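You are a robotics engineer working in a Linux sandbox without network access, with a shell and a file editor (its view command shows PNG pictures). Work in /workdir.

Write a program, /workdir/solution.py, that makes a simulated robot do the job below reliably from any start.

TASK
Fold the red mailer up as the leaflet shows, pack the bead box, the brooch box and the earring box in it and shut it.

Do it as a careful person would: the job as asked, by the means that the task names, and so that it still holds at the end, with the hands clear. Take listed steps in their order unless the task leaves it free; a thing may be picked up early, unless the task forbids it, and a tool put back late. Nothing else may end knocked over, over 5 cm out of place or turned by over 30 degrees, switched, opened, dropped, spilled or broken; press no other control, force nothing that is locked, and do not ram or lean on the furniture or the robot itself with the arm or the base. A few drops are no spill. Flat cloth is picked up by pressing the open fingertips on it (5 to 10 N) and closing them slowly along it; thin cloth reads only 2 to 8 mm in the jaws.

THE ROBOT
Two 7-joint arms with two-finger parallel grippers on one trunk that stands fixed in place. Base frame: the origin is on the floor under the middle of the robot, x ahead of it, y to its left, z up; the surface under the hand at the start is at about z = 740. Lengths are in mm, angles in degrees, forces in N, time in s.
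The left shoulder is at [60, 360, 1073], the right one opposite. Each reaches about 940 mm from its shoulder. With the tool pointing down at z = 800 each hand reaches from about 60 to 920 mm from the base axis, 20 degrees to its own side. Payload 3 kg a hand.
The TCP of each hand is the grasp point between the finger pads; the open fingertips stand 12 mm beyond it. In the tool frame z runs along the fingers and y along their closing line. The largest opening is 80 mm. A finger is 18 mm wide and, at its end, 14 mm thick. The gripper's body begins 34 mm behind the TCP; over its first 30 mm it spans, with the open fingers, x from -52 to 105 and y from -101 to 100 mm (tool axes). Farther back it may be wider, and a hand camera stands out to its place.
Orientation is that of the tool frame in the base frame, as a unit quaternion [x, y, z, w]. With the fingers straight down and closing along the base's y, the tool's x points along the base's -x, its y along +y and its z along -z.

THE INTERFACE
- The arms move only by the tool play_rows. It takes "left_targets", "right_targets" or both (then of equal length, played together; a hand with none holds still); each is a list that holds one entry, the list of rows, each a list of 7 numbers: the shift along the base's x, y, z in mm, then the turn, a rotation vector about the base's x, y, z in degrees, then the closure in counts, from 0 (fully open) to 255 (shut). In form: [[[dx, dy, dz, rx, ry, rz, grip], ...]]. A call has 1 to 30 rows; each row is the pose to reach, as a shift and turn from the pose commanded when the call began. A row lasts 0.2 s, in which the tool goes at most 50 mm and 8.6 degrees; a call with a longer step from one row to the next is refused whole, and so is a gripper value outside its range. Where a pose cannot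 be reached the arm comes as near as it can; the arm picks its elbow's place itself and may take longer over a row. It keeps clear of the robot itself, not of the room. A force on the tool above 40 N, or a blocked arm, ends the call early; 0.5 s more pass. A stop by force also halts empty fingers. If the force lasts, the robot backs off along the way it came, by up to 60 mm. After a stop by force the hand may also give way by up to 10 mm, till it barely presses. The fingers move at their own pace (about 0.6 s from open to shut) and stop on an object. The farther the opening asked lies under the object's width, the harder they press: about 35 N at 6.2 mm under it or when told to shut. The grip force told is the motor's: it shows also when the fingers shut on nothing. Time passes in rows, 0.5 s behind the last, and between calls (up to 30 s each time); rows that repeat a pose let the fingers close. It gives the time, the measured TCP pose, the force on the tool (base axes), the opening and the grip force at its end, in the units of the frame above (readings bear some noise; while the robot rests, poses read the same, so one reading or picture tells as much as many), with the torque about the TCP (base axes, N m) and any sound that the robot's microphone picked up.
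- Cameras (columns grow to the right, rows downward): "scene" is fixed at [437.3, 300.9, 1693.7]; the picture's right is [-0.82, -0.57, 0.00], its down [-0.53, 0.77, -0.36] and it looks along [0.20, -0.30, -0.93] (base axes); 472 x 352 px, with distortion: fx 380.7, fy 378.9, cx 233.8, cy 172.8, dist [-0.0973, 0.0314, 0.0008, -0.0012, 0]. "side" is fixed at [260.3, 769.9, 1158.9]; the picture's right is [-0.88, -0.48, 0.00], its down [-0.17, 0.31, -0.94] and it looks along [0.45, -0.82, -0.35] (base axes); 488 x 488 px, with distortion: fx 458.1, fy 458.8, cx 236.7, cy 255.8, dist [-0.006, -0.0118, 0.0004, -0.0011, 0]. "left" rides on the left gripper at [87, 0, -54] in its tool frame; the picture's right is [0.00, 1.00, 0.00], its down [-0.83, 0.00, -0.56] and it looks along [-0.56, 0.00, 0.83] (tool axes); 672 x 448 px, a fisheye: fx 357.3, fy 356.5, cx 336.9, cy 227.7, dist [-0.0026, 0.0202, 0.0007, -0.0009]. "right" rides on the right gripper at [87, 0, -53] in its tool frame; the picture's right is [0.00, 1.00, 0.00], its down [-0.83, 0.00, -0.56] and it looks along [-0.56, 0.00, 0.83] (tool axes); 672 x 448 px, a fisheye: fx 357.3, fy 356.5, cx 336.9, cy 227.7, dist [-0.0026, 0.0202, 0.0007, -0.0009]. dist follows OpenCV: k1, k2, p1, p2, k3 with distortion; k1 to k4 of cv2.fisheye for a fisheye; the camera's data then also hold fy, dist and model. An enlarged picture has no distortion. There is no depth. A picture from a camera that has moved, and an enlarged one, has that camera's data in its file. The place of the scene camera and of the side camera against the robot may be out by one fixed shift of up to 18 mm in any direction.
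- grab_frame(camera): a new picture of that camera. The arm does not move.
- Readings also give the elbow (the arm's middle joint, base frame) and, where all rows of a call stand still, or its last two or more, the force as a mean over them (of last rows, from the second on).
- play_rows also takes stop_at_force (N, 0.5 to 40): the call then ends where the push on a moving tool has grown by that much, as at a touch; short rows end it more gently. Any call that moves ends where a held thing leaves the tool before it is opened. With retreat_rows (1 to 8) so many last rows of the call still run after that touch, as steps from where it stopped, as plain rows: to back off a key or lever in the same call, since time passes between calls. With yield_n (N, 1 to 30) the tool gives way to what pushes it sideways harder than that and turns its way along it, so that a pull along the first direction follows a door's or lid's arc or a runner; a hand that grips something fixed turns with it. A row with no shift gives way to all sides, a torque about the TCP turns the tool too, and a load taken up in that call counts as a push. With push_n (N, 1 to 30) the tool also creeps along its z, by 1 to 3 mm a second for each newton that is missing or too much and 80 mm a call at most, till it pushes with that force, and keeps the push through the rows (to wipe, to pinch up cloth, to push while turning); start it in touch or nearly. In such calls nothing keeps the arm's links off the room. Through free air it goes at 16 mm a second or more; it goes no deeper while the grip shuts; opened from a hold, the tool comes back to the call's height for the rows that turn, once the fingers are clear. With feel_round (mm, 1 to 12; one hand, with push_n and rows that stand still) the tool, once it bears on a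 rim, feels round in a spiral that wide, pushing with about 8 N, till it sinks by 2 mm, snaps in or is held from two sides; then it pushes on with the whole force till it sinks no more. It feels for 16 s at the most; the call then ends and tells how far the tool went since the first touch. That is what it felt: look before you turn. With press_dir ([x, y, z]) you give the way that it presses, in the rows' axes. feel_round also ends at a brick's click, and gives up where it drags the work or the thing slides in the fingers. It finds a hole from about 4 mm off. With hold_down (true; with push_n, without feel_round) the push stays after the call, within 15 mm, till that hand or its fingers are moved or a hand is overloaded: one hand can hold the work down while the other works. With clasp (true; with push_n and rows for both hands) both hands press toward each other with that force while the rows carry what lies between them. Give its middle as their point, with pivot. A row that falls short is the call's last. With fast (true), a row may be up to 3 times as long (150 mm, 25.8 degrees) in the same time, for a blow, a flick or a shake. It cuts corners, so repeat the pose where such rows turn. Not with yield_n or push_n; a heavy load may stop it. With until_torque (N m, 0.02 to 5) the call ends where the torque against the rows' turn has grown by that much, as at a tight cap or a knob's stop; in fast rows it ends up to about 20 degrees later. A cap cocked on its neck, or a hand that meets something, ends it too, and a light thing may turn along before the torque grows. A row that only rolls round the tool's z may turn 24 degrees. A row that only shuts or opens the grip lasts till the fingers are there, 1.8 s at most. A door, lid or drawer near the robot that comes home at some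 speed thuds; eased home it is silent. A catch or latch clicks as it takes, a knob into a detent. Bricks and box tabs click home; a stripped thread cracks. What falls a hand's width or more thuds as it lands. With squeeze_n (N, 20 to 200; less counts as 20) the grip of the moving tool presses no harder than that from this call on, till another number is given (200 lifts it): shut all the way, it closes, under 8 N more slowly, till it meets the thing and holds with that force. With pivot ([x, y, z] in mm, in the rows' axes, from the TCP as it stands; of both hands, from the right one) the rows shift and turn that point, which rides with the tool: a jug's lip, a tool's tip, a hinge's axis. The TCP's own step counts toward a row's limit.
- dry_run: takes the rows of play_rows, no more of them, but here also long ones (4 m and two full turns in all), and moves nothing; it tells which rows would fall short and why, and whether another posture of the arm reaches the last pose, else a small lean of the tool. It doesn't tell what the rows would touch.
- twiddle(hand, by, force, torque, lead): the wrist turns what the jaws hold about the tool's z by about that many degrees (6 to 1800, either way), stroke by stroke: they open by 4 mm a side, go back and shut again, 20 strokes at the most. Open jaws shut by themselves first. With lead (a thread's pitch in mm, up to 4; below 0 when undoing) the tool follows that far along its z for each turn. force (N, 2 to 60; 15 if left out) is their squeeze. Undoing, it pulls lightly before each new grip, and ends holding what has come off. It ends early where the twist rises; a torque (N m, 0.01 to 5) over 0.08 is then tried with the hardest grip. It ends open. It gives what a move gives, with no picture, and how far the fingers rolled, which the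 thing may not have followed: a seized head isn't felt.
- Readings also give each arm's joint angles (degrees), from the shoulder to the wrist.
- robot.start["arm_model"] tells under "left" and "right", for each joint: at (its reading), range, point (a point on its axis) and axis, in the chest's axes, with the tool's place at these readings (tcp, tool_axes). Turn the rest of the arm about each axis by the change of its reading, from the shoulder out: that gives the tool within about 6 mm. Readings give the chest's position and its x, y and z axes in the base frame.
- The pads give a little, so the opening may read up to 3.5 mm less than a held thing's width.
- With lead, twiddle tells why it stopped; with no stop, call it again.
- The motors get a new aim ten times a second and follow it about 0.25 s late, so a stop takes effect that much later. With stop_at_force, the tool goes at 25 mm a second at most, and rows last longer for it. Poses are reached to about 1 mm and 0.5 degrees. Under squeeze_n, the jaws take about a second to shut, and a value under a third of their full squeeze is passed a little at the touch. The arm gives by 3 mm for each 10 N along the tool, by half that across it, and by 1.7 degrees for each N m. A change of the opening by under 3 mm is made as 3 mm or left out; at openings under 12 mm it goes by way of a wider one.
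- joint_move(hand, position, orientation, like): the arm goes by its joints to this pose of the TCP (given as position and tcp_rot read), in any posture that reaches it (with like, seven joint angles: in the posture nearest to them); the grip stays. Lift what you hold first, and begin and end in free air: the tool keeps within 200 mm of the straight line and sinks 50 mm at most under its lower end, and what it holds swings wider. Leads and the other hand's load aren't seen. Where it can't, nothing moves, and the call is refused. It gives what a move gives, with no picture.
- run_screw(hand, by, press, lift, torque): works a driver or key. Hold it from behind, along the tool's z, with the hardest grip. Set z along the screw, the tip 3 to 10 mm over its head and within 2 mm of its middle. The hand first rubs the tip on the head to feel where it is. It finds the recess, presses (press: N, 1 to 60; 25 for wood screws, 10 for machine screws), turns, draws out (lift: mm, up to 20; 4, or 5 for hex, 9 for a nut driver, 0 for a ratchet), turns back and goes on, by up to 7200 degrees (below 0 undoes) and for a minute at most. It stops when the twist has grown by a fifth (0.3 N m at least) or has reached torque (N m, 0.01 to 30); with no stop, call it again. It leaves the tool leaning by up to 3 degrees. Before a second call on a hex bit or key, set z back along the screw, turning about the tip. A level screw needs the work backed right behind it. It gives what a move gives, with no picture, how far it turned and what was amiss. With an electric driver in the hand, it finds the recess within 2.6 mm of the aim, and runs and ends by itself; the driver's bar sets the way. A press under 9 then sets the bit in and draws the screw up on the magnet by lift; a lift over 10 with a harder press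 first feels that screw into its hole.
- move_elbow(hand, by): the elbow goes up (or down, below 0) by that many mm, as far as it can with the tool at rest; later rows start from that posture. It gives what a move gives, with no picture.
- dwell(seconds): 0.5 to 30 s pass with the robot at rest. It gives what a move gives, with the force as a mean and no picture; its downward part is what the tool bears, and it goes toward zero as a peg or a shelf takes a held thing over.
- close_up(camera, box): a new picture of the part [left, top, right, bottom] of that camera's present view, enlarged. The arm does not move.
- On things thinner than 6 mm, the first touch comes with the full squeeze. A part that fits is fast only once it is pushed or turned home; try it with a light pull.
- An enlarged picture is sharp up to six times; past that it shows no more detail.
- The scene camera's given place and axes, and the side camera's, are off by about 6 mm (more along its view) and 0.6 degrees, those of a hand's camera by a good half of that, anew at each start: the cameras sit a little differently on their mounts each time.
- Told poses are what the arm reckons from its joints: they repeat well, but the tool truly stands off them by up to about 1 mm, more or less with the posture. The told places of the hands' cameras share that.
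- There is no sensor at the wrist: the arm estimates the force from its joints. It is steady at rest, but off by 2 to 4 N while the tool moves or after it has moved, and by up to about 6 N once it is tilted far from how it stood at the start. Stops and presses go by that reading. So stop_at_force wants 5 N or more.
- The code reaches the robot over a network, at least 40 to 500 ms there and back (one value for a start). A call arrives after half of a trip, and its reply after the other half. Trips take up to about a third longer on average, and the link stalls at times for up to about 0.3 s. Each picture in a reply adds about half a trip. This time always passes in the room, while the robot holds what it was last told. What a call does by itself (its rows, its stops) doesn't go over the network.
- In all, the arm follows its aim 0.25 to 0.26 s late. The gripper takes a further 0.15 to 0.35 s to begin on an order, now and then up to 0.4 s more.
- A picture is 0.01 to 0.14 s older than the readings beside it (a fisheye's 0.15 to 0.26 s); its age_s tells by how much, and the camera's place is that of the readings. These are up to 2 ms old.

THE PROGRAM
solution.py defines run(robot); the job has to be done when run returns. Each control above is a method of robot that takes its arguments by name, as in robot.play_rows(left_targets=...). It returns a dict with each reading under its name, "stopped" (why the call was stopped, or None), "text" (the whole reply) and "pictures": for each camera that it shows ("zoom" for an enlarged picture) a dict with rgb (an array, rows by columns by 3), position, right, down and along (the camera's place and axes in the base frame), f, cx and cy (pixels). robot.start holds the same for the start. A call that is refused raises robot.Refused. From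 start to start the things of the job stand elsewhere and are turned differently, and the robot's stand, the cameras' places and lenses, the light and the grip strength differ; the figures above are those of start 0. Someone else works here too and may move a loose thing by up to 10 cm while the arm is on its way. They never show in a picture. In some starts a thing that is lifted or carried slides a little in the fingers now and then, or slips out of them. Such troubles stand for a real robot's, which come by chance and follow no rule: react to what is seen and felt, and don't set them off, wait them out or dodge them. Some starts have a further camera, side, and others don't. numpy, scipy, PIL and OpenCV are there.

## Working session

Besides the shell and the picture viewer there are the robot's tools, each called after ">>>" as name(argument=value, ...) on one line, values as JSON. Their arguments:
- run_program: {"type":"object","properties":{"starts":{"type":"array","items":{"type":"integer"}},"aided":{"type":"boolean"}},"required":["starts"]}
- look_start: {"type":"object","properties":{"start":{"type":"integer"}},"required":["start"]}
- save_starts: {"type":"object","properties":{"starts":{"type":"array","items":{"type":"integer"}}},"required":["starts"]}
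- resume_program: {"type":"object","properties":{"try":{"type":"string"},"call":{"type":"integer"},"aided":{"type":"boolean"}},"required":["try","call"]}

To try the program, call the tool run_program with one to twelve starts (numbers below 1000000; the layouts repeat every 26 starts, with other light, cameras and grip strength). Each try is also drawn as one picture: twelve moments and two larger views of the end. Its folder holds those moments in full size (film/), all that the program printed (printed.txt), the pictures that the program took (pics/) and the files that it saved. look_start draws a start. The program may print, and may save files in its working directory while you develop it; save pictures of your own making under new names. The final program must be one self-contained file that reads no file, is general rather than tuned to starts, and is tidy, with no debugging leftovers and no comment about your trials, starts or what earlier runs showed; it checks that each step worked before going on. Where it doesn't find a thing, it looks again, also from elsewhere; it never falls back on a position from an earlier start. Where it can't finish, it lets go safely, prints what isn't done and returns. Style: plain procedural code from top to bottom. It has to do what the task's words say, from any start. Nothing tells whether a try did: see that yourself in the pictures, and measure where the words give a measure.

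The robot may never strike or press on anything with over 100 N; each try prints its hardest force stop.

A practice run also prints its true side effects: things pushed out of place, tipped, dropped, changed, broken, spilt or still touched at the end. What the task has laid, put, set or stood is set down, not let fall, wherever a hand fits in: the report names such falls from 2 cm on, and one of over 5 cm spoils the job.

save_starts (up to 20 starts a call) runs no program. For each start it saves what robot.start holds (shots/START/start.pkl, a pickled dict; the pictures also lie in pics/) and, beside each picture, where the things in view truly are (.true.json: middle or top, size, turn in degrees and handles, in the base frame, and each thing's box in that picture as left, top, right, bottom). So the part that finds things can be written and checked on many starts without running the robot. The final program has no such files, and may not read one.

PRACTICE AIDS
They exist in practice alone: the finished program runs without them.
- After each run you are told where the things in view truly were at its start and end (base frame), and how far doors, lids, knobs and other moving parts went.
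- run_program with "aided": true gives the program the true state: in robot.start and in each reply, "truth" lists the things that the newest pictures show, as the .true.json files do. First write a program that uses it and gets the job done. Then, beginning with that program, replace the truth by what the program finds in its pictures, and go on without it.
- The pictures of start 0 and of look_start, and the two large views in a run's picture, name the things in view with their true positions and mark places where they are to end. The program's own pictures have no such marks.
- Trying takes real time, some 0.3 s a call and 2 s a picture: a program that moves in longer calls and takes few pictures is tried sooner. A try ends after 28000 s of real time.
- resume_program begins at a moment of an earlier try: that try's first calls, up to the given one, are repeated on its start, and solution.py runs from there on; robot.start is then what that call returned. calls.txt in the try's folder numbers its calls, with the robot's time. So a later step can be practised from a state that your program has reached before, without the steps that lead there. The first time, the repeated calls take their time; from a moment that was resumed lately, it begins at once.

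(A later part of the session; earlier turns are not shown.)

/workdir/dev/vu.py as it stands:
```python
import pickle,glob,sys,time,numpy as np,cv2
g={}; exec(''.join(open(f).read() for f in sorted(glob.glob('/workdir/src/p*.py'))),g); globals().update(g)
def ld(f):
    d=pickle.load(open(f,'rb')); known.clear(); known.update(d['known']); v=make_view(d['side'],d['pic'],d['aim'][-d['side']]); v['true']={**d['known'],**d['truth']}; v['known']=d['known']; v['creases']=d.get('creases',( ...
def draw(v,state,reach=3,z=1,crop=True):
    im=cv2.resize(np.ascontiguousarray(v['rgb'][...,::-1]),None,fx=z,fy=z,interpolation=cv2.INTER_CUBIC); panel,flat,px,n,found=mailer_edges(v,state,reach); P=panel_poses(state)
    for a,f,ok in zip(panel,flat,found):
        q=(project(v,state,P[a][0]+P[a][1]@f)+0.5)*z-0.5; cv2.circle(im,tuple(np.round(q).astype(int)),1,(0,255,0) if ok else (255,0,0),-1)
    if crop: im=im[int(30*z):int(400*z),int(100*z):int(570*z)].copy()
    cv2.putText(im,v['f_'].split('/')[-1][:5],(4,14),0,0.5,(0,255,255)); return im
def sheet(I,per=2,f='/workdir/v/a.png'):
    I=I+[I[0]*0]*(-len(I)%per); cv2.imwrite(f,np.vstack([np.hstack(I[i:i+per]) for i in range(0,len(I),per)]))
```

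```bash
cd /workdir; sed -n 335,445p src/p4.py; cat src/p2.py
```

```text
        return tips(vec(side * u, -14, h), *from_top(side * 45), width, -side * U, 14)

    top, inner = f'{NAME[side]} wall top', f'{NAME[side]} inner wall'
    if known[top] < 20:
        poses = [pushing(200, 70, 0), pushing(165, 75, 0), pushing(130, 92, 10), pushing(105, 100, 30),
                 pushing(86, 102, 50), pushing(66, 96, 55)]
    else:
        poses = [straddle(side, h, 60, u, 45) for u, h in ((170, 36), (134, 40), (115, 46))]
    travel(side, poses[0])
    for pose in poses[1:] + [straddle(side, 50, 52, 94, 45), straddle(side, 46, 50, lean=35),
                             straddle(side, 46, 46, lean=18), straddle(side, 46, 44), straddle(side, 27, 40)]:
        move(side, pose, step=10, swing=5)
    known.update({top: 47, inner: 54})


def astride(side, *places):
    """Take the hand that straddles the side wall to these heights and openings, one after the other."""
    for h, width in places:
        move(side, *[straddle(side, h, width, min(85.6 + width / 2, 92) if width < 15 else 90.6)] * 2,
             step=3, firm=True)


def squeeze_wall(side):
    """Squeeze the inner wall up to the outer one, so that its tab slides along the floor to the slot."""
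    astride(side, (27, 26), (27, 15), (27, 7))
    for _ in range(3):
        if opening(side) > 10.5:
            astride(side, (27, 24), (27, 7))
    astride(side, (27, 13), (21.5, 13), (21.5, 7))


def hold_back_upright(side):
    """Pinch the lid's flat wing and hold the back wall upright by it, so that the far ear lies low."""
    def grip(u, v, h=120, width=60):
        return tips(vec(side * u, v, h), *from_side(side, 6), width)

    move(side, tips(vec(side * 190, -HALF_DEPTH, 130), *from_side(side, 50), 60), grip(185, 60), grip(140, 60))
    move(side, grip(104, 60), step=15)
    jaws(side, 0)
    require(1.2 < opening(side) < 6, 'the wing is not in the jaws')
    move(side, grip(104, HALF_DEPTH, width=0), step=4)


def seat_tab(side):
    """Press the tab into its slot with the palm on the wall's top. Tells whether it clicked home."""
    for deep in (11, 9.5, 8.5, 8.5):
        astride(side, (21.5, 13), (deep, 13))
        if sounds:
            return True
        astride(side, (21.5, 13), (21.5, 7), (deep, 7))
    return bool(sounds)


def build_side_wall(side):
    """While the other hand holds the front wall upright, roll this side's flap into a double wall."""
    wall, top, inner = (f'{NAME[side]} {part}' for part in ('wall', 'wall top', 'inner wall'))
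    if known[wall] > 82 and known[inner] > 82:
        return
    look(side)
    park(side)
    pinch_front(-side, min(90, known['front'] + 14))
    move(-side, front_grip(-side, 90), step=8, swing=5, loaded=True)
    known['front'] = 90
    if known[wall] < 30:
        raise_flap(side)
        look(side, wall)
        require(known[wall] > 30, f'the {NAME[side]} flap did not come up')
    if known['back'] < 82:
        nudge_back_wall(side)
    sounds.clear()
    roll_flap(side)
    squeeze_wall(side)
    if side == RIGHT:
        let_go(LEFT, 36)
        hold_back_upright(LEFT)
    clicked = seat_tab(side)
    move(side, tips(vec(side * 85, -14, 25), *from_top(), 30), tips(vec(side * 85, -14, 76), *from_top()),
         tips(vec(side * 180, -14, 100), *from_top(side * 25)))
    if clicked:
        known.update({wall: 90, top: 85, inner: 95, 'back': 88})
        known.update({f'{NAME[side]} front ear': 89, f'{NAME[side]} back ear': 89})
    park(side)
    let_go(-side, 36)
    park(-side)
    look(side, wall)
    require(clicked and known[wall] > 82, f'the {NAME[side]} wall did not lock')


# ---------------------------------------------------------------- packing

def heading_to(point):
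    return np.degrees(np.arctan2(point[1] - 360, point[0] - 60))


def search_box(name):
    """Look for a box where it was last seen, and then over the table. Tells whether it was found."""
    places = [(box_frame(boxes.pop(name))[0], 260)] if name in boxes else []
    places += [(vec(x, y, known['z']), 400) for x, y in ((640, 170), (760, 90), (520, 260), (520, 40), (680, 320))]
    for target, distance in places:
        boxes.update(find_boxes(photograph(LEFT, eye_pose(LEFT, target, heading_to(target) / 2, distance, 25))))
        if name in boxes:
            return True
    return False


def box_grip(box, by_ends=False):
    """A pose with the jaws across the box's width or length; if possible upright, within reach and clear of things."""
    centre, (length, width) = box_frame(box)[0], BOX_SIZE[box['name']]
    others = [box_frame(other)[0] for other in boxes.values() if other['name'] != box['name']]
    choices = []
    for quarter in range(0, 4, 1 if by_ends or length == width else 2):


# ---------------------------------------------------------------- the boxes

def box_frame(box):
    return vec(box['x'], box['y'], box['z']), turn(H, box['yaw'])


def box_silhouette(box, eye):
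    """Points on the edges of the box that bound it as seen from the eye, and their directions, in its frame."""
    centre, axes = box_frame(box)
    half = vec(*BOX_SIZE[box['name']], BOX_HEIGHT) / 2
    eye = (eye - centre) @ axes
    points, directions = [], []
    for along in range(3):
        for signs in ((1, 1), (1, -1), (-1, 1), (-1, -1)):
            middle = np.insert(vec(*signs), along, 0)
            if (middle * eye > half).sum() == 1:
                steps = np.arange(3 - half[along], half[along] - 2, 3)
                points += [middle * half + np.eye(3)[along] * step for step in steps]
                directions += [np.eye(3)[along]] * len(steps)
    return np.array(points), np.array(directions)


def fit_box(view, box, measure):
    """Fit a box of its known size to the picture. Its quality is the share of its outline that was found."""
    eye = camera_pose(view, known)[0]
    pixels_a_mm = view['f'] / np.linalg.norm(box_frame(box)[0] - eye)
    level = view['coolness' if box['name'] == 'earring box' else 'darkness']
    print_width = np.ones((2 * int(0.8 + pixels_a_mm) + 1,) * 2)
    level, belongs = (cv2.morphologyEx(image, cv2.MORPH_CLOSE, print_width) for image in (level, view[measure]))
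    for reach in (10, 6, 3):
        centre, axes = box_frame(box)
        points, directions = box_silhouette(box, eye)
        pixels = project(view, known, centre + points @ axes.T)
        normals = unit(project(view, known, centre + (points + directions) @ axes.T) - pixels)[:, ::-1] * [1, -1]
        normals *= np.sign((normals * (pixels - project(view, known, centre))).sum(1, keepdims=True))
        offsets, found = find_edges(level, belongs, pixels, normals, 0.5 + reach * pixels_a_mm)
        found &= in_sight(view, pixels)
        pixels = pixels + normals * offsets[:, None]

        def misses(trial):
            centre, axes = box_frame(trial)
            miss = ((project(view, known, centre + points @ axes.T) - pixels) * normals).sum(1)
            return miss[found] / (0.3 * reach * pixels_a_mm)

        box = adjust(box, {'x': 10, 'y': 10, 'yaw': 15}, misses)
    return {**box, 'quality': (np.abs(misses(box)) < 2.5).sum() / len(points)}


def name_by_colour(view, place):
    top = place + np.array([[(u, v, BOX_HEIGHT / 2) for u in range(-10, 11, 2) for v in range(-10, 11, 2)]])
    pixels = project(view, known, top)
    red, green, _ = np.median(pick_up_pixels(view['colour'], pixels)[0], axis=0)
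    if green > 1.25 * red + 5:
        return 'bead box'
    return 'earring box' if np.median(pick_up_pixels(view['darkness'], pixels)) < 0.2 else 'brooch box'


def box_patches(view, measure):
    """The middle and the turn of each patch of about a box's size where that measure is positive."""
    level, seen = from_above(view, measure, BOX_HEIGHT)
    patches = cv2.morphologyEx(np.uint8((level > 0) & seen), cv2.MORPH_CLOSE, np.ones((3, 3)))
    patches = cv2.morphologyEx(patches, cv2.MORPH_OPEN, np.ones((3, 3)))
    for contour in cv2.findContours(patches, cv2.RETR_LIST, cv2.CHAIN_APPROX_SIMPLE)[0]:
        (column, row), sides, angle = cv2.minAreaRect(contour)
        if 25 <= min(sides) * CELL <= max(sides) * CELL <= 90 and cv2.contourArea(contour, oriented=True) < 0:
            yield vec(MAP_X[0, 0] + row * CELL, MAP_Y[0, 0] + column * CELL, known['z'] + BOX_HEIGHT / 2 + 5), -angle


def find_boxes(view):
    """The boxes that the picture shows outside the mailer, by name."""
    found = {}
    for measure in ('foreign', 'coolness'):
        for place, yaw in box_patches(view, measure):
            name = name_by_colour(view, place)
            for extra in (0, 45) if name == 'brooch box' else (0, 45, 90, 135):
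                box = fit_box(view, dict(zip('xyz', place), name=name, yaw=yaw + extra), measure)
                if box['quality'] > found.get(name, {'quality': 0.68})['quality']:
                    found[name] = box
    return found


# ---------------------------------------------------------------- where to work

def spare_reach(side, position, z):
    """How much farther the arm could stretch with the TCP at this position and the tool along z."""
    wrist = position - 207 * z - vec(60, -360 * side, 1073)
    along = (wrist * z).sum(-1)
    return 719 - np.hypot(along, np.sqrt((wrist ** 2).sum(-1) - along ** 2) - 88)


def gaps_to(mask):
    """For each cell of the map the distance to the nearest cell of the mask; negative within it."""
    outside, inside = (cv2.distanceTransform(np.uint8(cells), cv2.DIST_L2, 5) for cells in (~mask, mask))
    return CELL * (outside - inside)


def placed(places, points):
    """Points of the mailer's frame in the room, for each place given as x, y and yaw."""
    x, y, yaw = places.T[..., None]
    u, v, h = np.array(points, float).T
    return np.dstack([x + cos(yaw) * u - sin(yaw) * v, y + sin(yaw) * u + cos(yaw) * v, 0 * x + known['z'] + h])


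def intrusion(gaps, places, points, margin):
    return np.maximum(margin - pick_up_pixels(gaps, to_cells(placed(places, points))).min(1), 0)


def under_blank():
    cells = np.zeros(MAP_X.shape, np.uint8)
    for panel in PANELS.values():
        cv2.fillConvexPoly(cells, np.int32(to_cells(np.array([in_room(vec(u, v, 0)) for u, v in panel[3]]))), 1)
    return cells > 0


def map_table(views):
    """Maps of the distance to the nearest thing in the way, to the nearest place off the table and to the cloth."""
    free, floor, blue = np.zeros((3, *MAP_X.shape), bool)
    for view in views:
        darkness, seen = from_above(view, 'darkness')
        coolness, redness = (from_above(view, key)[0] for key in ('coolness', 'redness'))
        free |= seen & np.where(redness > RED, under_blank(), (darkness < 0.35) & (coolness < -0.02))
        floor |= seen & (darkness > 0.45) & (coolness < 0.12)
        blue |= seen & (coolness > 0.18) & (darkness < 0.6)
    free = cv2.morphologyEx(np.uint8(free), cv2.MORPH_CLOSE, np.ones((5, 5))) > 0
    things, cloth = (cv2.morphologyEx(np.uint8(cells & ~free), cv2.MORPH_OPEN, np.ones((5, 5)))
                     for cells in (~floor | blue, blue))
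    centres = [tuple(np.int32(to_cells(box_frame(box)[0])).tolist()) for box in boxes.values()]
    for one in centres:
        for other in centres:
            cv2.line(things, one, other, 1, int(TRAY_WIDTH / CELL))
            cv2.line(cloth, one, other, 0, int(TRAY_WIDTH / CELL))
    known.update({'to things': gaps_to(things > 0), 'to edge': gaps_to(~free), 'to cloth': gaps_to(cloth > 0)})


def spot_on_cloth():
    """If the buffing cloth laps over the flat blank: a point well on the cloth, at that place. Otherwise None."""
    lapping = (gaps_to(under_blank()) < 4) & (known['to cloth'] < 0)
    if known['back'] > 20 or prying_side() == RIGHT or not lapping.any():
        return None
    cost = np.hypot(MAP_X - MAP_X[lapping].mean(), MAP_Y - MAP_Y[lapping].mean())
    cost += 3 * np.maximum(20 + known['to cloth'], 0)
    return vec(MAP_X.flat[cost.argmin()], MAP_Y.flat[cost.argmin()], known['z'])


def choose_workplace():
    """The place and turn of the mailer where both arms reach it, the table bears it and nothing is in the way."""
    to_things, to_edge = known['to things'], known['to edge']
    hands = [(side * u, v, 0) for side in NAME for u, v in ((245, -70), (245, -20), (245, 30), (200, 80))]
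    bearing = [(-90, -55, 0), (90, -55, 0), (-190, 0, 0), (190, 0, 0), (70, 160, 0)]
    places = vec(*[(x, y, yaw) for x in range(525, 640, 5) for y in range(-280, -60, 5) for yaw in (-92, -95, -98)])
    cost = 0.03 * np.linalg.norm(places[:, :2] - (565, -185), axis=1) + 0.1 * np.abs(places[:, 2] + 95)
    cost += intrusion(to_things, places, BLANK, 15) + 0.03 * intrusion(to_things, places, BLANK, 70)
    cost += intrusion(to_things, places, hands, 10)
    cost += 0.7 * intrusion(to_edge, places, bearing, 20) + 0.1 * intrusion(to_edge, places, bearing, 50)
    for side, tip, behind in FARTHEST:
        tip, behind = placed(places, [tip, behind]).transpose(1, 0, 2)
        cost += 2 * np.maximum(12 - spare_reach(side, tip - 12 * unit(tip - behind), unit(tip - behind)), 0)
    return places[cost.argmin()]


def choose_route():
    """Places of the mailer on a way to the workplace that leads round the things and well clear of the cloth."""
    start, goal = vec(known['x'], known['y'], known['yaw']), known['workplace']
    start[2] = goal[2] + wrapped(start[2] - goal[2])
    shares, caught = np.linspace(0, 1, 9)[1:, None], spot_on_cloth() is not None
    routes = []
    for bend in [vec(x, y, 0) for x in range(-120, 61, 20) for y in range(-60, 121, 20)]:
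        for first_part in (0, 0.5):
            by = start + (goal - start) * first_part + bend
            route = np.vstack([start + (by - start) * shares, by + (goal - by) * shares])
            cost = intrusion(known['to things'], route, BLANK, 15).mean() + 0.02 * np.linalg.norm(bend) - first_part
            routes.append((cost + caught * 0.15 * intrusion(known['to cloth'], by[None], BLANK, 70)[0], route))
    return min(routes, key=lambda entry: entry[0])[1]
```

```bash
cd /workdir; cat src/p1.py
```

```text
"""Fold the red mailer, pack the three jewellery boxes in it and shut it.

Lengths are in mm, angles in degrees, forces in N. The mailer has a frame of its own: the origin lies on
the table under the middle of the base panel, u runs to the right along the long side, v toward the lid
and h upward. A side is +1 (right) or -1 (left); each hand works on its own side of the mailer.
A hand's pose is a position, a rotation matrix and the opening of the jaws (None leaves it as it is).
"""
import re

import cv2
import numpy as np
from scipy.optimize import least_squares
from scipy.spatial.transform import Rotation

LEFT, RIGHT = -1, 1
NAME = {LEFT: 'left', RIGHT: 'right'}
U, V, H = np.eye(3)

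CARD = 2.7          # thickness of the card
HALF_DEPTH = 51.5   # from the middle of the base to the creases of the front and back walls
HALF_WIDTH = 88.3   # the same for the side walls
WALL = 63.0         # from the foot of a wall to its top
RIM = 65.7          # top of the folded side walls
HINGE = 64.4        # height of the lid's crease on the upright back wall
LID = 99.4          # from that crease to the tuck's
CARRY_ANGLE = 70    # of the front wall while the mailer is carried by it
TABLE = 740.0       # the table's height, till a finger has felt it
RED = 0.19          # the least redness of the card in a picture
BOX_HEIGHT = 16.0
BOX_SIZE = {'bead box': (55.0, 36.0), 'earring box': (50.0, 40.0), 'brooch box': (46.0, 46.0)}
BOX_PLACE = {'bead box': LEFT, 'brooch box': RIGHT, 'earring box': 0}
TRAY_WIDTH = 125    # of the board under the boxes, which has the table's colour

POSE_DOUBTS = {'x': 10, 'y': 10, 'yaw': 3}
CAMERA_MOUNT = (87, 0, -54)
ROLL_MIDDLE = {LEFT: -80, RIGHT: 70}
STAND_BY = {LEFT: (470, 330, 1070), RIGHT: (400, -560, 1050)}
CALIBRATION_VIEWS = {LEFT: ((-20, 35), (-70, 35)), RIGHT: ((-40, 20), (15, 35), (80, 25))}  # heading and tilt

# Balls that fill a hand and its wrist: x, y and z in the tool's frame, and the radius.
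HAND_BALLS = ([(0, y, -68, 42) for y in (-75, -38, 0, 38, 75)] + [(88, 0, -64, 28), (-40, 0, -62, 28)]
              + [(0, 0, z, 58) for z in (-130, -180, -230, -280)])

# The hands' farthest poses in the work: the side, the fingertips and a point on the tool's axis behind them.
FARTHEST = ((LEFT, (-35, 43, 141), (-66, 65, 234)), (LEFT, (-44, -4, 100), (-18, -4, 197)),
            (LEFT, (-123, 82, 116), (-222, 82, 126)), (RIGHT, (15, 245, 172), (32, 238, 270)))

robot = None
known = {}      # what the pictures have told: the mailer's pose, its creases' angles, the cameras' errors
boxes = {}      # name: where that box was last seen
aim = {}        # side: the pose and opening last commanded
latest = {}     # the robot's newest readings, and which hand moved last
sounds = []     # the clicks heard lately


class Trouble(Exception):
    """A step did not go as planned."""


# ---------------------------------------------------------------- geometry

def vec(*values):
    return np.array(values, float)


def unit(v):
    return np.asarray(v, float) / np.linalg.norm(v, axis=-1, keepdims=True)


def sin(a):
    return np.sin(np.radians(a))


def cos(a):
    return np.cos(np.radians(a))


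def turn(axis, a):
    return cv2.Rodrigues(np.radians(a) * np.asarray(axis, float))[0]


def wrapped(a, period=360):
    return (a + period / 2) % period - period / 2


def tool_axes(z, x):
    z = unit(z)
    x = unit(x - z * (x @ z))
    return np.column_stack([x, np.cross(z, x), z])


DOWN = tool_axes(-H, -U)


def mailer_frame():
    return vec(known['x'], known['y'], known['z']), turn(H, known['yaw'])


def in_room(point):
    origin, axes = mailer_frame()
    return origin + axes @ point


def in_mailer(point):
    origin, axes = mailer_frame()
    return (point - origin) @ axes


# ---------------------------------------------------------------- the mailer's panels

def rectangle(u0, u1, v0, v1):
    return [(u0, v0), (u1, v0), (u1, v1), (u0, v1)]


def describe_panels():
    """For each panel of the flat blank: its parent, a point and the axis of its crease, and its outline."""
    tuck = [(72.7, 214), (72.7, 249.5), (69.3, 261), (61.5, 269.2), (50, 272.2)]
    ear = [(85, 55.2), (128, 55.2), (132.5, 59), (132.5, 97), (106.5, 111.3), (85, 112.6)]
    wing = [(77, 117.5), (92.5, 121), (106.4, 129.6), (118.7, 142.4), (131, 160), (131.3, 189.3), (77, 208.8)]
    panels = {
        'base': (None, None, None, rectangle(-HALF_WIDTH, HALF_WIDTH, -HALF_DEPTH, HALF_DEPTH)),
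        'front': ('base', -HALF_DEPTH * V, -U, rectangle(-85, 85, -114.5, -HALF_DEPTH)),
        'back': ('base', HALF_DEPTH * V, U, rectangle(-85, 85, HALF_DEPTH, 114.6)),
        'lid': ('back', 114.6 * V, U, rectangle(-77, 77, 114.6, 214)),
        'tuck': ('lid', 214 * V, U, tuck + [(-u, v) for u, v in tuck[::-1]]),
    }
    for side, name in NAME.items():
        for part, parent, outline in (
                ('front ear', 'front', [(u, -v) for u, v in ear]),
                ('back ear', 'back', ear),
                ('wall', 'base', rectangle(HALF_WIDTH, 151.3, -53, 53)),
                ('wall top', f'{name} wall', rectangle(151.3, 158.2, -48.8, 48.8)),
                ('inner wall', f'{name} wall top', [(158.2, -48.8), (219.4, -45.9), (219.4, 45.9), (158.2, 48.8)]),
                ('wing', 'lid', wing)):
            panels[f'{name} {part}'] = (parent, side * outline[0][0] * U, -side * V,
                                        [(side * u, v) for u, v in outline])
    return panels


def sample_outline(corners, spacing):
    """Points along a convex outline, and the outward normal at each."""
    corners = np.array([(u, v, 0) for u, v in corners], float)
    points, normals = [], []
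    for a, b in zip(corners, np.roll(corners, -1, 0)):
        normal = unit(np.cross(b - a, H))
        count = max(1, int(np.linalg.norm(b - a) / spacing))
        points += [a + (b - a) * (k + 1) / (count + 1) for k in range(count)]
        normals += [normal * np.sign(normal @ (a - corners.mean(0)))] * count
    return np.array(points), np.array(normals)


def on_crease(name, points):
    """Which points of a panel's outline lie on a crease; the others lie on a cut edge."""
    lines = [panel[1:3] for other, panel in PANELS.items() if other != 'base' and name in (other, panel[0])]
    return np.any([np.abs((points - point) @ np.cross(axis, H)) < 0.1 for point, axis in lines], axis=0)


PANELS = describe_panels()
CREASES = [name for name in PANELS if name != 'base']
OUTLINES = {name: sample_outline(panel[3], 4) for name, panel in PANELS.items()}
BLANK = np.vstack([points[::4] for points, _ in OUTLINES.values()])
RINGS = {name: np.array([(*(a + (b - a) * share), 0) for a, b in zip(vec(*panel[3]), np.roll(panel[3], -1, 0))
                         for share in (0, 0.25, 0.5, 0.75)]) for name, panel in PANELS.items()}
BORDERS = {name: sample_outline(panel[3], 1000) for name, panel in PANELS.items()}


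def panel_poses(state):
    """Where each panel stands in the room, as an offset and a rotation of the flat blank."""
    poses = {'base': (vec(state['x'], state['y'], state['z'] + CARD / 2), turn(H, state['yaw']))}
    for name in CREASES:
        parent, point, axis, _ = PANELS[name]
        offset, axes = poses[parent]
        fold = turn(axis, state[name])
        poses[name] = (offset + axes @ (point - fold @ point), axes @ fold)
    return poses


def first_hit(poses, eye, points):
    """How far along each ray from the eye to a point the first panel lies; 1 is at the point itself."""
    nearest = np.full(len(points), np.inf)
    for name, (offset, axes) in poses.items():
        start, rays = (eye - offset) @ axes, (points - eye) @ axes
        share = (np.sign(start[2]) * CARD / 2 - start[2]) / (rays[:, 2] + 1e-9)
        on_border, normals = BORDERS[name]
        inside = ((start + share[:, None] * rays) @ normals.T <= (on_border * normals).sum(1)).all(1)
        nearest = np.where(inside & (share > 0), np.minimum(nearest, share), nearest)
    return nearest


# ---------------------------------------------------------------- pictures

def mount_keys(side):
    return [f'{NAME[side]} camera {k}' for k in range(6)]


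def make_view(side, picture, other_hand):
    """A hand camera's picture with the colour measures that the searches use, and where the hands hide it.

    Darkness and coolness are told against the wood; foreign is positive where neither wood nor card shows."""
    rgb = cv2.GaussianBlur(np.asarray(picture['rgb'], np.float32), (0, 0), 0.6)
    red, green, blue = cv2.split(rgb)
    view = dict(picture, side=side, colour=rgb)
    view['axes'] = np.column_stack([picture['right'], picture['down'], picture['along']])
    view['redness'] = (red - green) / (red + green + 12)
    view['red level'] = red - 1.15 * green
    warmth = (red - blue) / (red + green + blue + 30)
    wood = (view['redness'] < 0.13) & (green > 70) & (warmth > 0.04)
    view['darkness'] = 1 - red / np.float32(np.median(np.append(red[wood], 150)))
    view['coolness'] = np.float32(np.percentile(np.append(warmth[wood], 0.12), 75)) - 0.065 - warmth
    view['foreign'] = np.maximum(view['coolness'], np.minimum(view['darkness'] - 0.55, RED - view['redness']))
    height, width = red.shape
    row, column = np.indices(red.shape)
    fingers = (row > 0.69 * height) & (np.abs(column - view['cx']) > 0.14 * width)
    view['clear'] = np.uint8((column > 4) & (column < width - 5) & (row > 4) & (row < 0.92 * height) & ~fingers)
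    position, axes, gap = other_hand
    for *place, radius in HAND_BALLS + [(0, way * (gap / 2 + 9), z, 15) for way in (-1, 1) for z in (3, -20)]:
        centre = position + axes @ place
        distance = np.linalg.norm(centre - view['position'])
        if (centre - view['position']) @ view['along'] > 0.3 * distance:
            pixel = np.int32(project(view, known, centre)).tolist()
            cv2.circle(view['clear'], pixel, int(view['f'] * radius / distance), 0, -1)
    return view


def camera_pose(view, state):
    error = np.array([state[key] for key in mount_keys(view['side'])])
    return view['position'] + view['axes'] @ error[:3], view['axes'] @ turn(error[3:], 1)


def project(view, state, points):
    eye, axes = camera_pose(view, state)
    seen = (points - eye) @ axes
    radius = np.hypot(seen[..., 0], seen[..., 1]) + 1e-9
    angle = np.arctan2(radius, seen[..., 2])
    bent = angle * (1 + sum(k * angle ** (2 * n + 2) for n, k in enumerate(view['dist'])))
    return seen[..., :2] * (bent / radius)[..., None] * [view['f'], view['fy']] + [view['cx'], view['cy']]


def pick_up_pixels(image, pixels):
    pixels = pixels.astype(np.float32)
    return cv2.remap(image, pixels[..., 0], pixels[..., 1], cv2.INTER_LINEAR, borderMode=cv2.BORDER_REPLICATE)


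def in_sight(view, pixels):
    return pick_up_pixels(view['clear'], pixels.reshape(-1, *pixels.shape[-2:])).reshape(pixels.shape[:-1]) > 0


def find_edges(level, belongs, pixels, normals, reach):
    """Search along each normal for the fall in level where the picture belongs stops being positive.

    Gives the offsets in pixels and which searches found such a place."""
    if not len(pixels):
        return np.zeros(0), np.zeros(0, bool)
    offsets = np.arange(-reach - 3, reach + 3.1, 0.5)
    line = pixels[:, None] + normals[:, None] * offsets[:, None]
    profile, inside = pick_up_pixels(level, line), pick_up_pixels(belongs, line) > 0
    step = np.roll(profile, 2, 1) - np.roll(profile, -2, 1)
    likely = np.roll(inside, 4, 1) & ~(np.roll(inside, -2, 1) & np.roll(inside, -4, 1))
    likely &= (step >= np.roll(step, 1, 1)) & (step >= np.roll(step, -1, 1)) & (np.abs(offsets) <= reach)
    score = np.maximum(step, 0) * likely * np.exp(-(offsets / reach) ** 2)
    best, rows = score.argmax(1), np.arange(len(pixels))
    before, peak, after = (step[rows, best + k] for k in (-1, 0, 1))
    fraction = (after - before) / (2 * np.maximum(2 * peak - before - after, 1e-6))
    return offsets[best] + 0.5 * fraction, score[rows, best] > 0


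def outline_in_view(name, pose, eye):
    """A panel's outline as it shows from the eye: its points on the blank and in the room, the way outward
    across the line of sight, and the width that the card's brown core shows at each."""
    offset, axes = pose
    flat, outward = OUTLINES[name]
    rays = unit(flat - (eye - offset) @ axes)
    across = unit(np.cross(np.cross(H, outward), rays))
    across *= np.sign((across * outward).sum(1, keepdims=True))
    rounded = on_crease(name, flat)
    face = flat - H * np.sign(rays[:, 2:]) * CARD / 2
    flat = np.where(rounded[:, None], flat + across * CARD / 2, face)
    core = -CARD * (outward * rays).sum(1) * ~rounded
    notch = (name == 'front') & (np.abs(flat[:, 0]) < 14) & ~rounded
    use = (np.abs(rays[:, 2]) > 0.1) & ~notch
    columns = (np.full(len(flat), name), flat, offset + flat @ axes.T, offset + (face - outward) @ axes.T,
               across @ axes.T, np.cross(H, outward) @ axes.T, core)
    return [column[use] for column in columns]


def mailer_edges(view, state, reach, names=PANELS):
    """Match the panels' outlines with the borders of red in the picture.

    Gives, for every outline point that ought to show: its panel, its place on the blank, the pixel found
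    for it, the outline's normal in the picture and whether the search found anything."""
    poses = panel_poses(state)
    eye = camera_pose(view, state)[0]
    parts = [outline_in_view(name, poses[name], eye) for name in names]
    panel, flat, points, inner, across, along, core = (np.concatenate(column) for column in zip(*parts))
    distance = np.linalg.norm(points - eye, axis=1)
    across = across * distance[:, None] / view['f']
    pixels = project(view, state, points)
    normals = unit(project(view, state, points + along) - pixels)[:, ::-1] * [1, -1]
    normals *= np.sign((normals * (project(view, state, points + across) - pixels)).sum(1, keepdims=True))
    unhidden = first_hit(poses, eye, inner) > 1 - 1.5 / distance
    skyline = np.all([np.isinf(first_hit(poses, eye, points + k * across)) for k in (2.5, 6)], axis=0)
    use = unhidden & (skyline | (core > 2 * distance / view['f'])) & in_sight(view, pixels)
    offsets, found = find_edges(view['red level'], view['redness'] - RED, pixels[use], normals[use], reach)
    return panel[use], flat[use], pixels[use] + normals[use] * offsets[:, None], normals[use], found


def adjust(state, doubts, misses):
    """Change the entries named in doubts, each within about its doubt, till the misses in pixels are least."""
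    keys = list(doubts)
    start, scale = np.array([state[key] for key in keys]), np.array([doubts[key] for key in keys])

    def changed(step):
        return {**state, **dict(zip(keys, start + step * scale))}

    def residuals(step):
        miss = misses(changed(step))
        return np.concatenate([np.sign(miss) * np.sqrt(np.log1p(miss ** 2)), step])

    return changed(least_squares(residuals, np.zeros(len(keys)), method='lm', max_nfev=12 * len(keys)).x)


def fit_mailer(views, state, doubts, reaches):
    """Fit the model to the pictures, searching ever nearer. Gives the state and the share of edges found."""
    for reach in reaches:
        matches = [mailer_edges(view, state, reach) for view in views]
        share = np.concatenate([match[4] for match in matches] + [np.zeros(20)]).mean()
        matches = [[column[match[4]] for column in match[:4]] for match in matches]
        members = [{name: match[0] == name for name in set(match[0])} for match in matches]

        def misses(trial):
            poses, result = panel_poses(trial), []
            for view, (_, flat, pixels, normals), member in zip(views, matches, members):
                points = np.empty_like(flat)
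                for name, rows in member.items():
                    points[rows] = poses[name][0] + flat[rows] @ poses[name][1].T
                result.append(((project(view, trial, points) - pixels) * normals).sum(1))
            return np.concatenate(result) / max(0.7, reach / 4)

        state = adjust(state, doubts, misses)
    return state, share


def red_covered(views, state):
    """How much more red than other colours the model's silhouette covers, in square centimetres."""
    poses, total = panel_poses(state), 0
    points = [poses[name][0] + ring @ poses[name][1].T for name, ring in RINGS.items()]
    for view in views:
        if 'evidence' not in view:
            view['evidence'] = np.float32(view['clear'] * np.where(view['redness'] > RED, 1, -0.7))
        silhouette = np.zeros_like(view['clear'])
        pixels = np.int32(8 * project(view, state, np.vstack(points)))
        for ring in np.split(pixels, np.cumsum([len(ring) for ring in points])[:-1]):
            cv2.fillPoly(silhouette, [ring], 1, shift=3)
        total += cv2.mean(view['evidence'], silhouette)[0] * cv2.countNonZero(silhouette)
    return total / 100


def best_cover(views, state, changes):
    """Of the state and its changes, the one whose silhouette covers the red best; creases change unwillingly."""
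    def merit(trial):
        return red_covered(views, trial) - 0.015 * sum(abs(trial[name] - known[name]) for name in CREASES)

    return max([state] + [{**state, **change} for change in changes], key=merit)


def match_silhouette(views, state, creases):
    """Move the model, and try these creases over their whole range, till it covers the red in the pictures."""
    for step in (16, 8, 4):
        for name in creases:
            angles = np.arange(0, 110, 8) if step > 4 else state[name] + vec(-6, -3, 3, 6)
            state = best_cover(views, state, [{name: angle} for angle in angles])
        sizes = {'x': step, 'y': step, 'yaw': step / 3, 'back': step / 4 * (state['back'] > 20)}
        for _ in range(12):
            before = state
            state = best_cover(views, state, [{key: state[key] + way * sizes[key]} for key in sizes for way in (-1, 1)])
            if state is before:
                break
    return state


def read_mailer(views, creases):
    """The mailer's place and angles by the pictures, and the share of its outline that agrees with them."""
    shifts = range(-120, 121, 40)
    moved = best_cover(views, known, [{'x': known['x'] + x, 'y': known['y'] + y} for x in shifts for y in shifts])
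    state = match_silhouette(views, known, creases)
    if moved is not known:
        state = best_cover(views, state, [match_silhouette(views, moved, creases)])
    loose = [name for name in CREASES if state[name] > 20 and not name.endswith(('top', 'inner wall'))]
    return fit_mailer(views, state, {**POSE_DOUBTS, 'lid': 1, **dict.fromkeys([*loose, *creases], 3)}, (8, 4, 3))


# ---------------------------------------------------------------- the table seen from above

CELL = 3.0
MAP_X, MAP_Y = np.meshgrid(np.arange(250, 1150, CELL), np.arange(-750, 600, CELL), indexing='ij')


def from_above(view, key, height=0):
    """One measure of the picture laid out on the table's plane, and where it was seen."""
    pixels = project(view, known, np.dstack([MAP_X, MAP_Y, np.full_like(MAP_X, known['z'] + height)]))
    return pick_up_pixels(view[key], pixels), in_sight(view, pixels)


def to_cells(points):
    """Room points as OpenCV's (column, row) on the map."""
    return np.stack([points[..., 1] - MAP_Y[0, 0], points[..., 0] - MAP_X[0, 0]], -1) / CELL


def search_blank(views):
    """The place and turn where the flat blank's shape best covers the red on the table, and how well."""
    evidence = np.zeros(MAP_X.shape, np.float32)
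    for view in views:
        redness, seen = from_above(view, 'redness')
        evidence += seen * np.where(redness > RED, 1, -1)
    evidence = cv2.copyMakeBorder(np.sign(evidence), 100, 100, 100, 100, cv2.BORDER_CONSTANT)
    results = []
    for yaw in range(-180, 180, 3):
        shape = np.zeros((201, 201), np.float32)
        for panel in PANELS.values():
            corners = np.array(panel[3]) @ turn(H, yaw)[:2, :2].T
            cv2.fillConvexPoly(shape, np.int32(np.round(corners[:, ::-1] / CELL + 100)), 1)
        shape = 2 * shape - cv2.dilate(shape, np.ones((15, 15)))
        _, best, _, (column, row) = cv2.minMaxLoc(cv2.matchTemplate(evidence, shape, cv2.TM_CCORR))
        results.append((best / np.abs(shape).sum(), MAP_X[row, column], MAP_Y[row, column], yaw))
    quality, x, y, yaw = max(results)
    return {'x': x, 'y': y, 'yaw': yaw}, quality
```

```bash
cd /workdir; cat dev/w0.py; echo -----; cat dev/w2.py; echo -----; cat dev/m1.py; echo ----; cat dev/q3.py; ls runs | tail -30
```

```text
# ================================================================ dev wrapper
import pickle, zlib, base64, sys, time
def log(*a):
    with open('log.txt','a') as f: print(*a,file=f)
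def tname(n): return {'front':'front wall','back':'back wall','tuck':'tuck flap'}.get(n,re.sub(r'(left|right) wall$',r'\1 outer wall',n).replace(' wing',' lid wing'))
AB={'front':'F','back':'B','lid':'lid','tuck':'tuck'}
for _s,_S in(('left','L'),('right','R')):
    for _n,_k in(('front ear','fe'),('back ear','be'),('wall','o'),('wall top','t'),('inner wall','i'),('wing','w')): AB[_s+' '+_n]=_S+_k
LIMIT=(700,1080)
DEV={'calls':0,'T':{},'n':0,'cams':{}}
class Proxy:
    def __init__(s,r): s.r=r; s.start=r.start; s.Refused=r.Refused
    def __getattr__(s,name):
        def call(**k):
            DEV['calls']+=1
            if not DEV.get('over') and (DEV['calls']>LIMIT[0] or latest.get('clock',0)>LIMIT[1]): DEV['over']=1; log('GUARD'); raise StopIteration
            try: r=getattr(s.r,name)(**k)
            except s.r.Refused as e: log('  REFUSED',name,str(e)[:200]); raise
            if 'truth' in r: DEV['T']={t['name'].replace('red mailer ',''):t for t in r['truth']}
            extra=[l for l in r['text'].split('\n') if not l.startswith(('clock','left_','right_','chest','left joints','right joints','stops so far'))]
            if name=='play_rows' and extra and 'as much as was asked' not in extra[0]:
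                f=sys._getframe(2); log(f"  ! c{DEV['calls']} t{r['clock']:.0f} {f.f_code.co_name}<{f.f_back.f_code.co_name}",' '.join(extra)[:200])
            return r
        return call
def true_state():
    T=DEV['T']; m=T.get('red mailer'); s={n:T[tname(n)]['now'] for n in CREASES if tname(n) in T}
    if m is None: return s
    src=[[0,0]]; dst=[m['centre'][:2]]
    for n,p in(('front wall',(0,-51.5)),('back wall',(0,51.5)),('left outer wall',(-88.3,0)),('right outer wall',(88.3,0))):
        if n in T: src.append(p); dst.append(T[n]['pivot'][:2])
    src=np.array(src,float); dst=np.array(dst,float); a=src-src.mean(0); b=dst-dst.mean(0); yaw=m['yaw']
    if len(src)>=4: yaw+=np.clip(wrapped(np.degrees(np.arctan2((a[:,0]*b[:,1]-a[:,1]*b[:,0]).sum(),(a*b).sum()))-yaw),-0.5,0.5)
    c=dst.mean(0)-turn(H,yaw)[:2,:2]@src.mean(0); return dict(s,x=c[0],y=c[1],yaw=yaw)
def describe(s):
    o=''
    if 'x' in s: d=in_mailer(vec(s['x'],s['y'],0)); o=f"M{d[0]:.1f},{d[1]:.1f},{wrapped(s['yaw']-known['yaw']):.1f} "
    return o+' '.join(f"{AB[n]}={s[n]:.0f}" for n in CREASES if abs(s.get(n,0))>3.5)
def snap():
    if 'truth' not in robot.start: return {}
    if not DEV['cams']: DEV['cams']=robot.grab_frame(camera='scene')['pictures']['scene']
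    c=DEV['cams']; d=in_room(vec(0,20,40))-c['position']; z=d@c['along']; x,y=c['cx']+c['f']*(d@c['right'])/z,c['cy']+c['f']*(d@c['down'])/z; r=c['f']*200/z; h,w=c['rgb'].shape[:2]
    robot.close_up(camera='scene',box=[int(max(0,x-r)),int(max(0,y-r)),int(min(w,x+r)),int(min(h,y+r))]); return true_state()
def st(tag): log(f"  {tag} c{DEV['calls']} t{latest['clock']:.0f}",describe(snap()))
def keep(tag,view,truth,**more):
    DEV['n']+=1; pic={k:view[k] for k in('rgb','position','right','down','along','f','fy','cx','cy','dist')}
    pickle.dump(dict(pic=pic,side=view['side'],truth=truth,T=DEV['T'],known={k:v for k,v in known.items() if not k.startswith('to ')},aim=dict(aim),**more),open(f"v{DEV['calls']:04d}_{tag}.pkl",'wb'))
def checkpoint(i):
    k=dict(known)
    k.update({n:np.int16(np.clip(m,-999,999)) for n,m in k.items() if n.startswith('to ')})
    open(f"ck{i:02d}_{DEV['calls']}.txt",'w').write(base64.b64encode(zlib.compress(pickle.dumps((i,DEV['calls'],k,dict(aim),dict(boxes))))).decode())
_achieve,_begin,_run,_find_boxes,_area_inside,_find_blank=achieve,begin,run,find_boxes,area_inside,find_blank
def begin(r):
    _begin(r) if not RESUME else None
    if RESUME:
        global robot
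        robot=r; latest.update(r.start,**{'busy hand':LEFT}); DEV['from'],DEV['calls'],k,a,b=pickle.loads(zlib.decompress(base64.b64decode(RESUME)))
        k.update({n:np.float32(m) for n,m in k.items() if n.startswith('to ')})
        known.update(k); aim.update(a); boxes.update(b)
        if 'left_position' not in latest or 'right_position' not in latest: wait(0.5)
def achieve(step,*arguments):
    i=DEV['step']=DEV.get('step',-1)+1
    if i<DEV.get('from',0): return True
    if i>=UNTIL: raise StopIteration
    checkpoint(i); log(f"{i} {step.__name__} {arguments} c{DEV['calls']} t{latest.get('clock',0):.0f}")
    def logged(*a):
        try: step(*a)
        except Trouble as t:
            log('  TROUBLE',t); st('trouble'); DEV['tr',i]=DEV.get(('tr',i),0)+1
            if DEV['tr',i]>=(1 if i==1 and known['to cloth'][under_blank()].min()<25 else 3): log('GUARD'); raise StopIteration
            raise
    return _achieve(logged,*arguments)
def find_boxes(view):
    b=_find_boxes(view); T=DEV['T']; keep('boxes',view,{})
    log('  boxes',' '.join(f"{n[:2]}:q{x['quality']:.2f}"+(f",{x['x']-T[n]['centre'][0]:.1f},{x['y']-T[n]['centre'][1]:.1f},{wrapped(x['yaw']-T[n]['yaw'],90):.0f}" if n in T else '') for n,x in b.items())); return b
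def area_inside():
    a=_area_inside(); T=DEV['T']; log('  area',a,' '.join(f"{n[:2]}:{np.round(in_mailer(vec(*T[n]['centre'])),1).tolist()}y{wrapped(T[n]['yaw']-known['yaw'],180):.0f}" for n in BOX_SIZE if n in T),describe(true_state())); return a
def find_blank():
    _find_blank(); st('blank'); log('  z',round(known['z'],1),'at',np.round([known['x'],known['y'],known['yaw']]),'work',known['workplace'],'mounts',np.round([known[k] for s in NAME for k in mount_keys(s)],1).tolist())
def watched(f):
    def g(*a,**k):
        r=f(*a,**k); st(f.__name__); return r
    return g
for _n in WATCH: globals()[_n]=watched(globals()[_n])
def wall():
    import os; open('clock.txt','w').write('x'); return os.path.getmtime('clock.txt')-BUILT
def run(r):
    log('wall',round(wall()))
    if wall()>LATEST: log('SKIPPED'); return
    try: _run(Proxy(r))
    except StopIteration: checkpoint(DEV['step'])
    except Exception:
        import traceback; log(traceback.format_exc())
    st('end'); log('cpu',round(time.process_time()),'wall',round(wall()))
-----
# live vision, logged against the truth
RESCUE=True
_read_mailer,_recover=read_mailer,recover
def read_mailer(views,creases):
    t=true_state(); T=DEV['T']; t={**snap(),**t}; DEV['T']={**DEV['T'],**T}
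    for v in views: keep('look' if len(views)==1 else 'two'+NAME[v['side']],v,t,creases=creases)
    s,share=_read_mailer(views,creases)
    log(f"  look {''.join(NAME[v['side']][0] for v in views)} {','.join(AB[n] for n in creases[:4])} c{DEV['calls']} t{latest['clock']:.0f}",describe(t or s))
    e=(vec(s['x']-t['x'],s['y']-t['y'],0))@turn(H,s['yaw']) if 'x' in t else None
    log(f"       saw {share:.2f}",f"err {e[0]:.1f},{e[1]:.1f},{wrapped(s['yaw']-t['yaw']):.1f}" if e is not None else '',' '.join(f"{AB[n]}={s[n]:.0f}/{t[n]:.0f}" for n in CREASES if n in t and abs(s[n]-t[n])>3.5))
    if e is not None and RESCUE and (np.linalg.norm(e)>5 or abs(wrapped(s['yaw']-t['yaw']))>2.5 or share<0.6 or any(abs(s[n]-t[n])>(9 if 'ear' not in n else 20) for n in set(creases)|{'back','front','lid'} if n in t)):
        log('  VISION WRONG'); return {**s,**t},0.9
    return s,share
def recover():
    log('  recover')
    try: _recover()
    except Trouble as t: log('  TROUBLE in recover',t); raise
def reading(side): return f"{np.round(in_mailer(measured(side)[0]+12*measured(side)[1][:,2]),1).tolist()} F{np.round(force(side)).astype(int).tolist()} w{opening(side):.1f} g{latest[NAME[side]+'_grasp_force']:.0f}"
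_press_down,_pin_cloth,_carry,_seat=press_down,pin_cloth,carry_to_workplace,seat_tab
def press_down(side,pose,give,load,unloaded):
    c=DEV['calls']
    try: _press_down(side,pose,give,load,unloaded)
    finally: log(f"  press {NAME[side]} load {load} unl {unloaded:.0f} n{DEV['calls']-c}",reading(side))
def carry_to_workplace(side):
    log('  route',choose_route()[[7,-1]].round().tolist(),'spot',spot_on_cloth()); _carry(side); log('  carried',reading(side),reading(-side))
def seat_tab(side):
    c=DEV['calls']; global move; m=move
    def logged(side,*a,**k):
        r=m(side,*a,**k); log('    seat',reading(side),'CLICK' if sounds else '',describe({k:v for k,v in true_state().items() if k in('back','front') or k.startswith(NAME[side])}) if sounds else ''); return r
    move=logged
    try: return _seat(side)
    finally: move=m; st('seat')
-----
from vu import *
import json
def views_of(d):
    out=[]
    for f in sorted(glob.glob(d+'/pics/0[0-2][0-9]_[lr]*.json')):
        n=int(f.split('/')[-1][:3])
        if n==0 or 'true' in f: continue
        j=json.load(open(f)); j['rgb']=cv2.imread(f[:-5]+'.png')[...,::-1]
        j={k:(np.array(x) if isinstance(x,list) else x) for k,x in j.items()}
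        out.append(make_view(LEFT if 'left' in f else RIGHT,j,(vec(0,0,5000),np.eye(3),0)))
    return out[:7]
def truth(n):
    th={}
    for f in glob.glob(f'/workdir/shots/{n%26}/pics/*.true.json'):
        j=json.load(open(f)); th.update({t['name']:t for t in (j if isinstance(j,list) else j.get('things',[]))})
    return th
def setup(n,views=None):
    th=truth(n); known.clear(); known.update(dict.fromkeys(CREASES+mount_keys(LEFT)+mount_keys(RIGHT),0.)); m=th['red mailer']; known.update(z=740.,x=m['centre'][0],y=m['centre'][1],yaw=m['yaw'])
    boxes.clear(); boxes.update({k:dict(name=k,x=th[k]['centre'][0],y=th[k]['centre'][1],z=754.,yaw=th[k]['yaw']) for k in BOX_SIZE if k in th})
    ds=[d for d in sorted(glob.glob('/workdir/runs/0[23][0-9]_start*')) if int(d.split('start')[1])%26==n and int(d.split('/')[-1][:3])>=28]
    if ds: views=views_of(ds[-1])
    else:
        d=pickle.load(open(f'/workdir/shots/{n}/start.pkl','rb')); views=[make_view(s,d['pictures'][NAME[s]],(vec(0,0,5000),np.eye(3),0)) for s in NAME]
    map_table(views); known['workplace']=choose_workplace(); return views,th
if __name__=='__main__':
    I=[]
    for n in map(int,sys.argv[1:]):
        views,th=setup(n); t0=time.time(); route=choose_route(); spot=spot_on_cloth(); print(n,len(views),route[[7,-1]].round().tolist(),spot,round(time.time()-t0,1))
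        im=np.zeros(MAP_X.shape+(3,),np.float32); c_=np.zeros(MAP_X.shape)
        for v in views: c,seen=from_above(v,'colour'); im+=c*seen[...,None]; c_+=seen
        im=np.uint8(im/np.maximum(c_,1)[...,None])[...,::-1].copy()
        for m,col in zip(('to edge','to things','to cloth'),((255,255,0),(255,0,255),(255,0,0))): cv2.drawContours(im,cv2.findContours(np.uint8(known[m]<0),cv2.RETR_LIST,1)[0],-1,col)
        for c,col in((route[7],(0,160,0)),(route[-1],(0,255,255))):
            for p in PANELS.values(): cv2.polylines(im,[np.int32(to_cells(np.array(p[3])@turn(H,c[2])[:2,:2].T+c[:2]))],True,col)
        if spot is not None: cv2.circle(im,np.int32(to_cells(spot)).tolist(),4,(0,0,0),-1)
        im=im[15:285,40:400][::-1,::-1].copy(); cv2.putText(im,str(n),(3,16),0,0.6,(0,255,255),2); I.append(im)
    sheet(I,4)
----
from m1 import *
for n in range(26):
    views,th=setup(n); g=known['to cloth'][under_blank()].min(); print(n,len(views),[round(known[k]) for k in('x','y','yaw')],'work',known['workplace'],'cloth gap',round(float(g)),[(round(b['x']),round(b['y'])) for b in boxes.values()],flush=True)
031_start31
031_start39
031_start51
031_start53
032_start62
032_start65
032_start76
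032_start79
033_start102
033_start81
033_start88
033_start91
034_start38
034_start44
034_start57
034_start59
034_start60
034_start77
035_start1052
035_start1078
035_start1104
035_start1130
035_start1156
035_start1182
035_start1208
035_start1234
035_start1260
035_start1286
035_start1312
035_start1338
```

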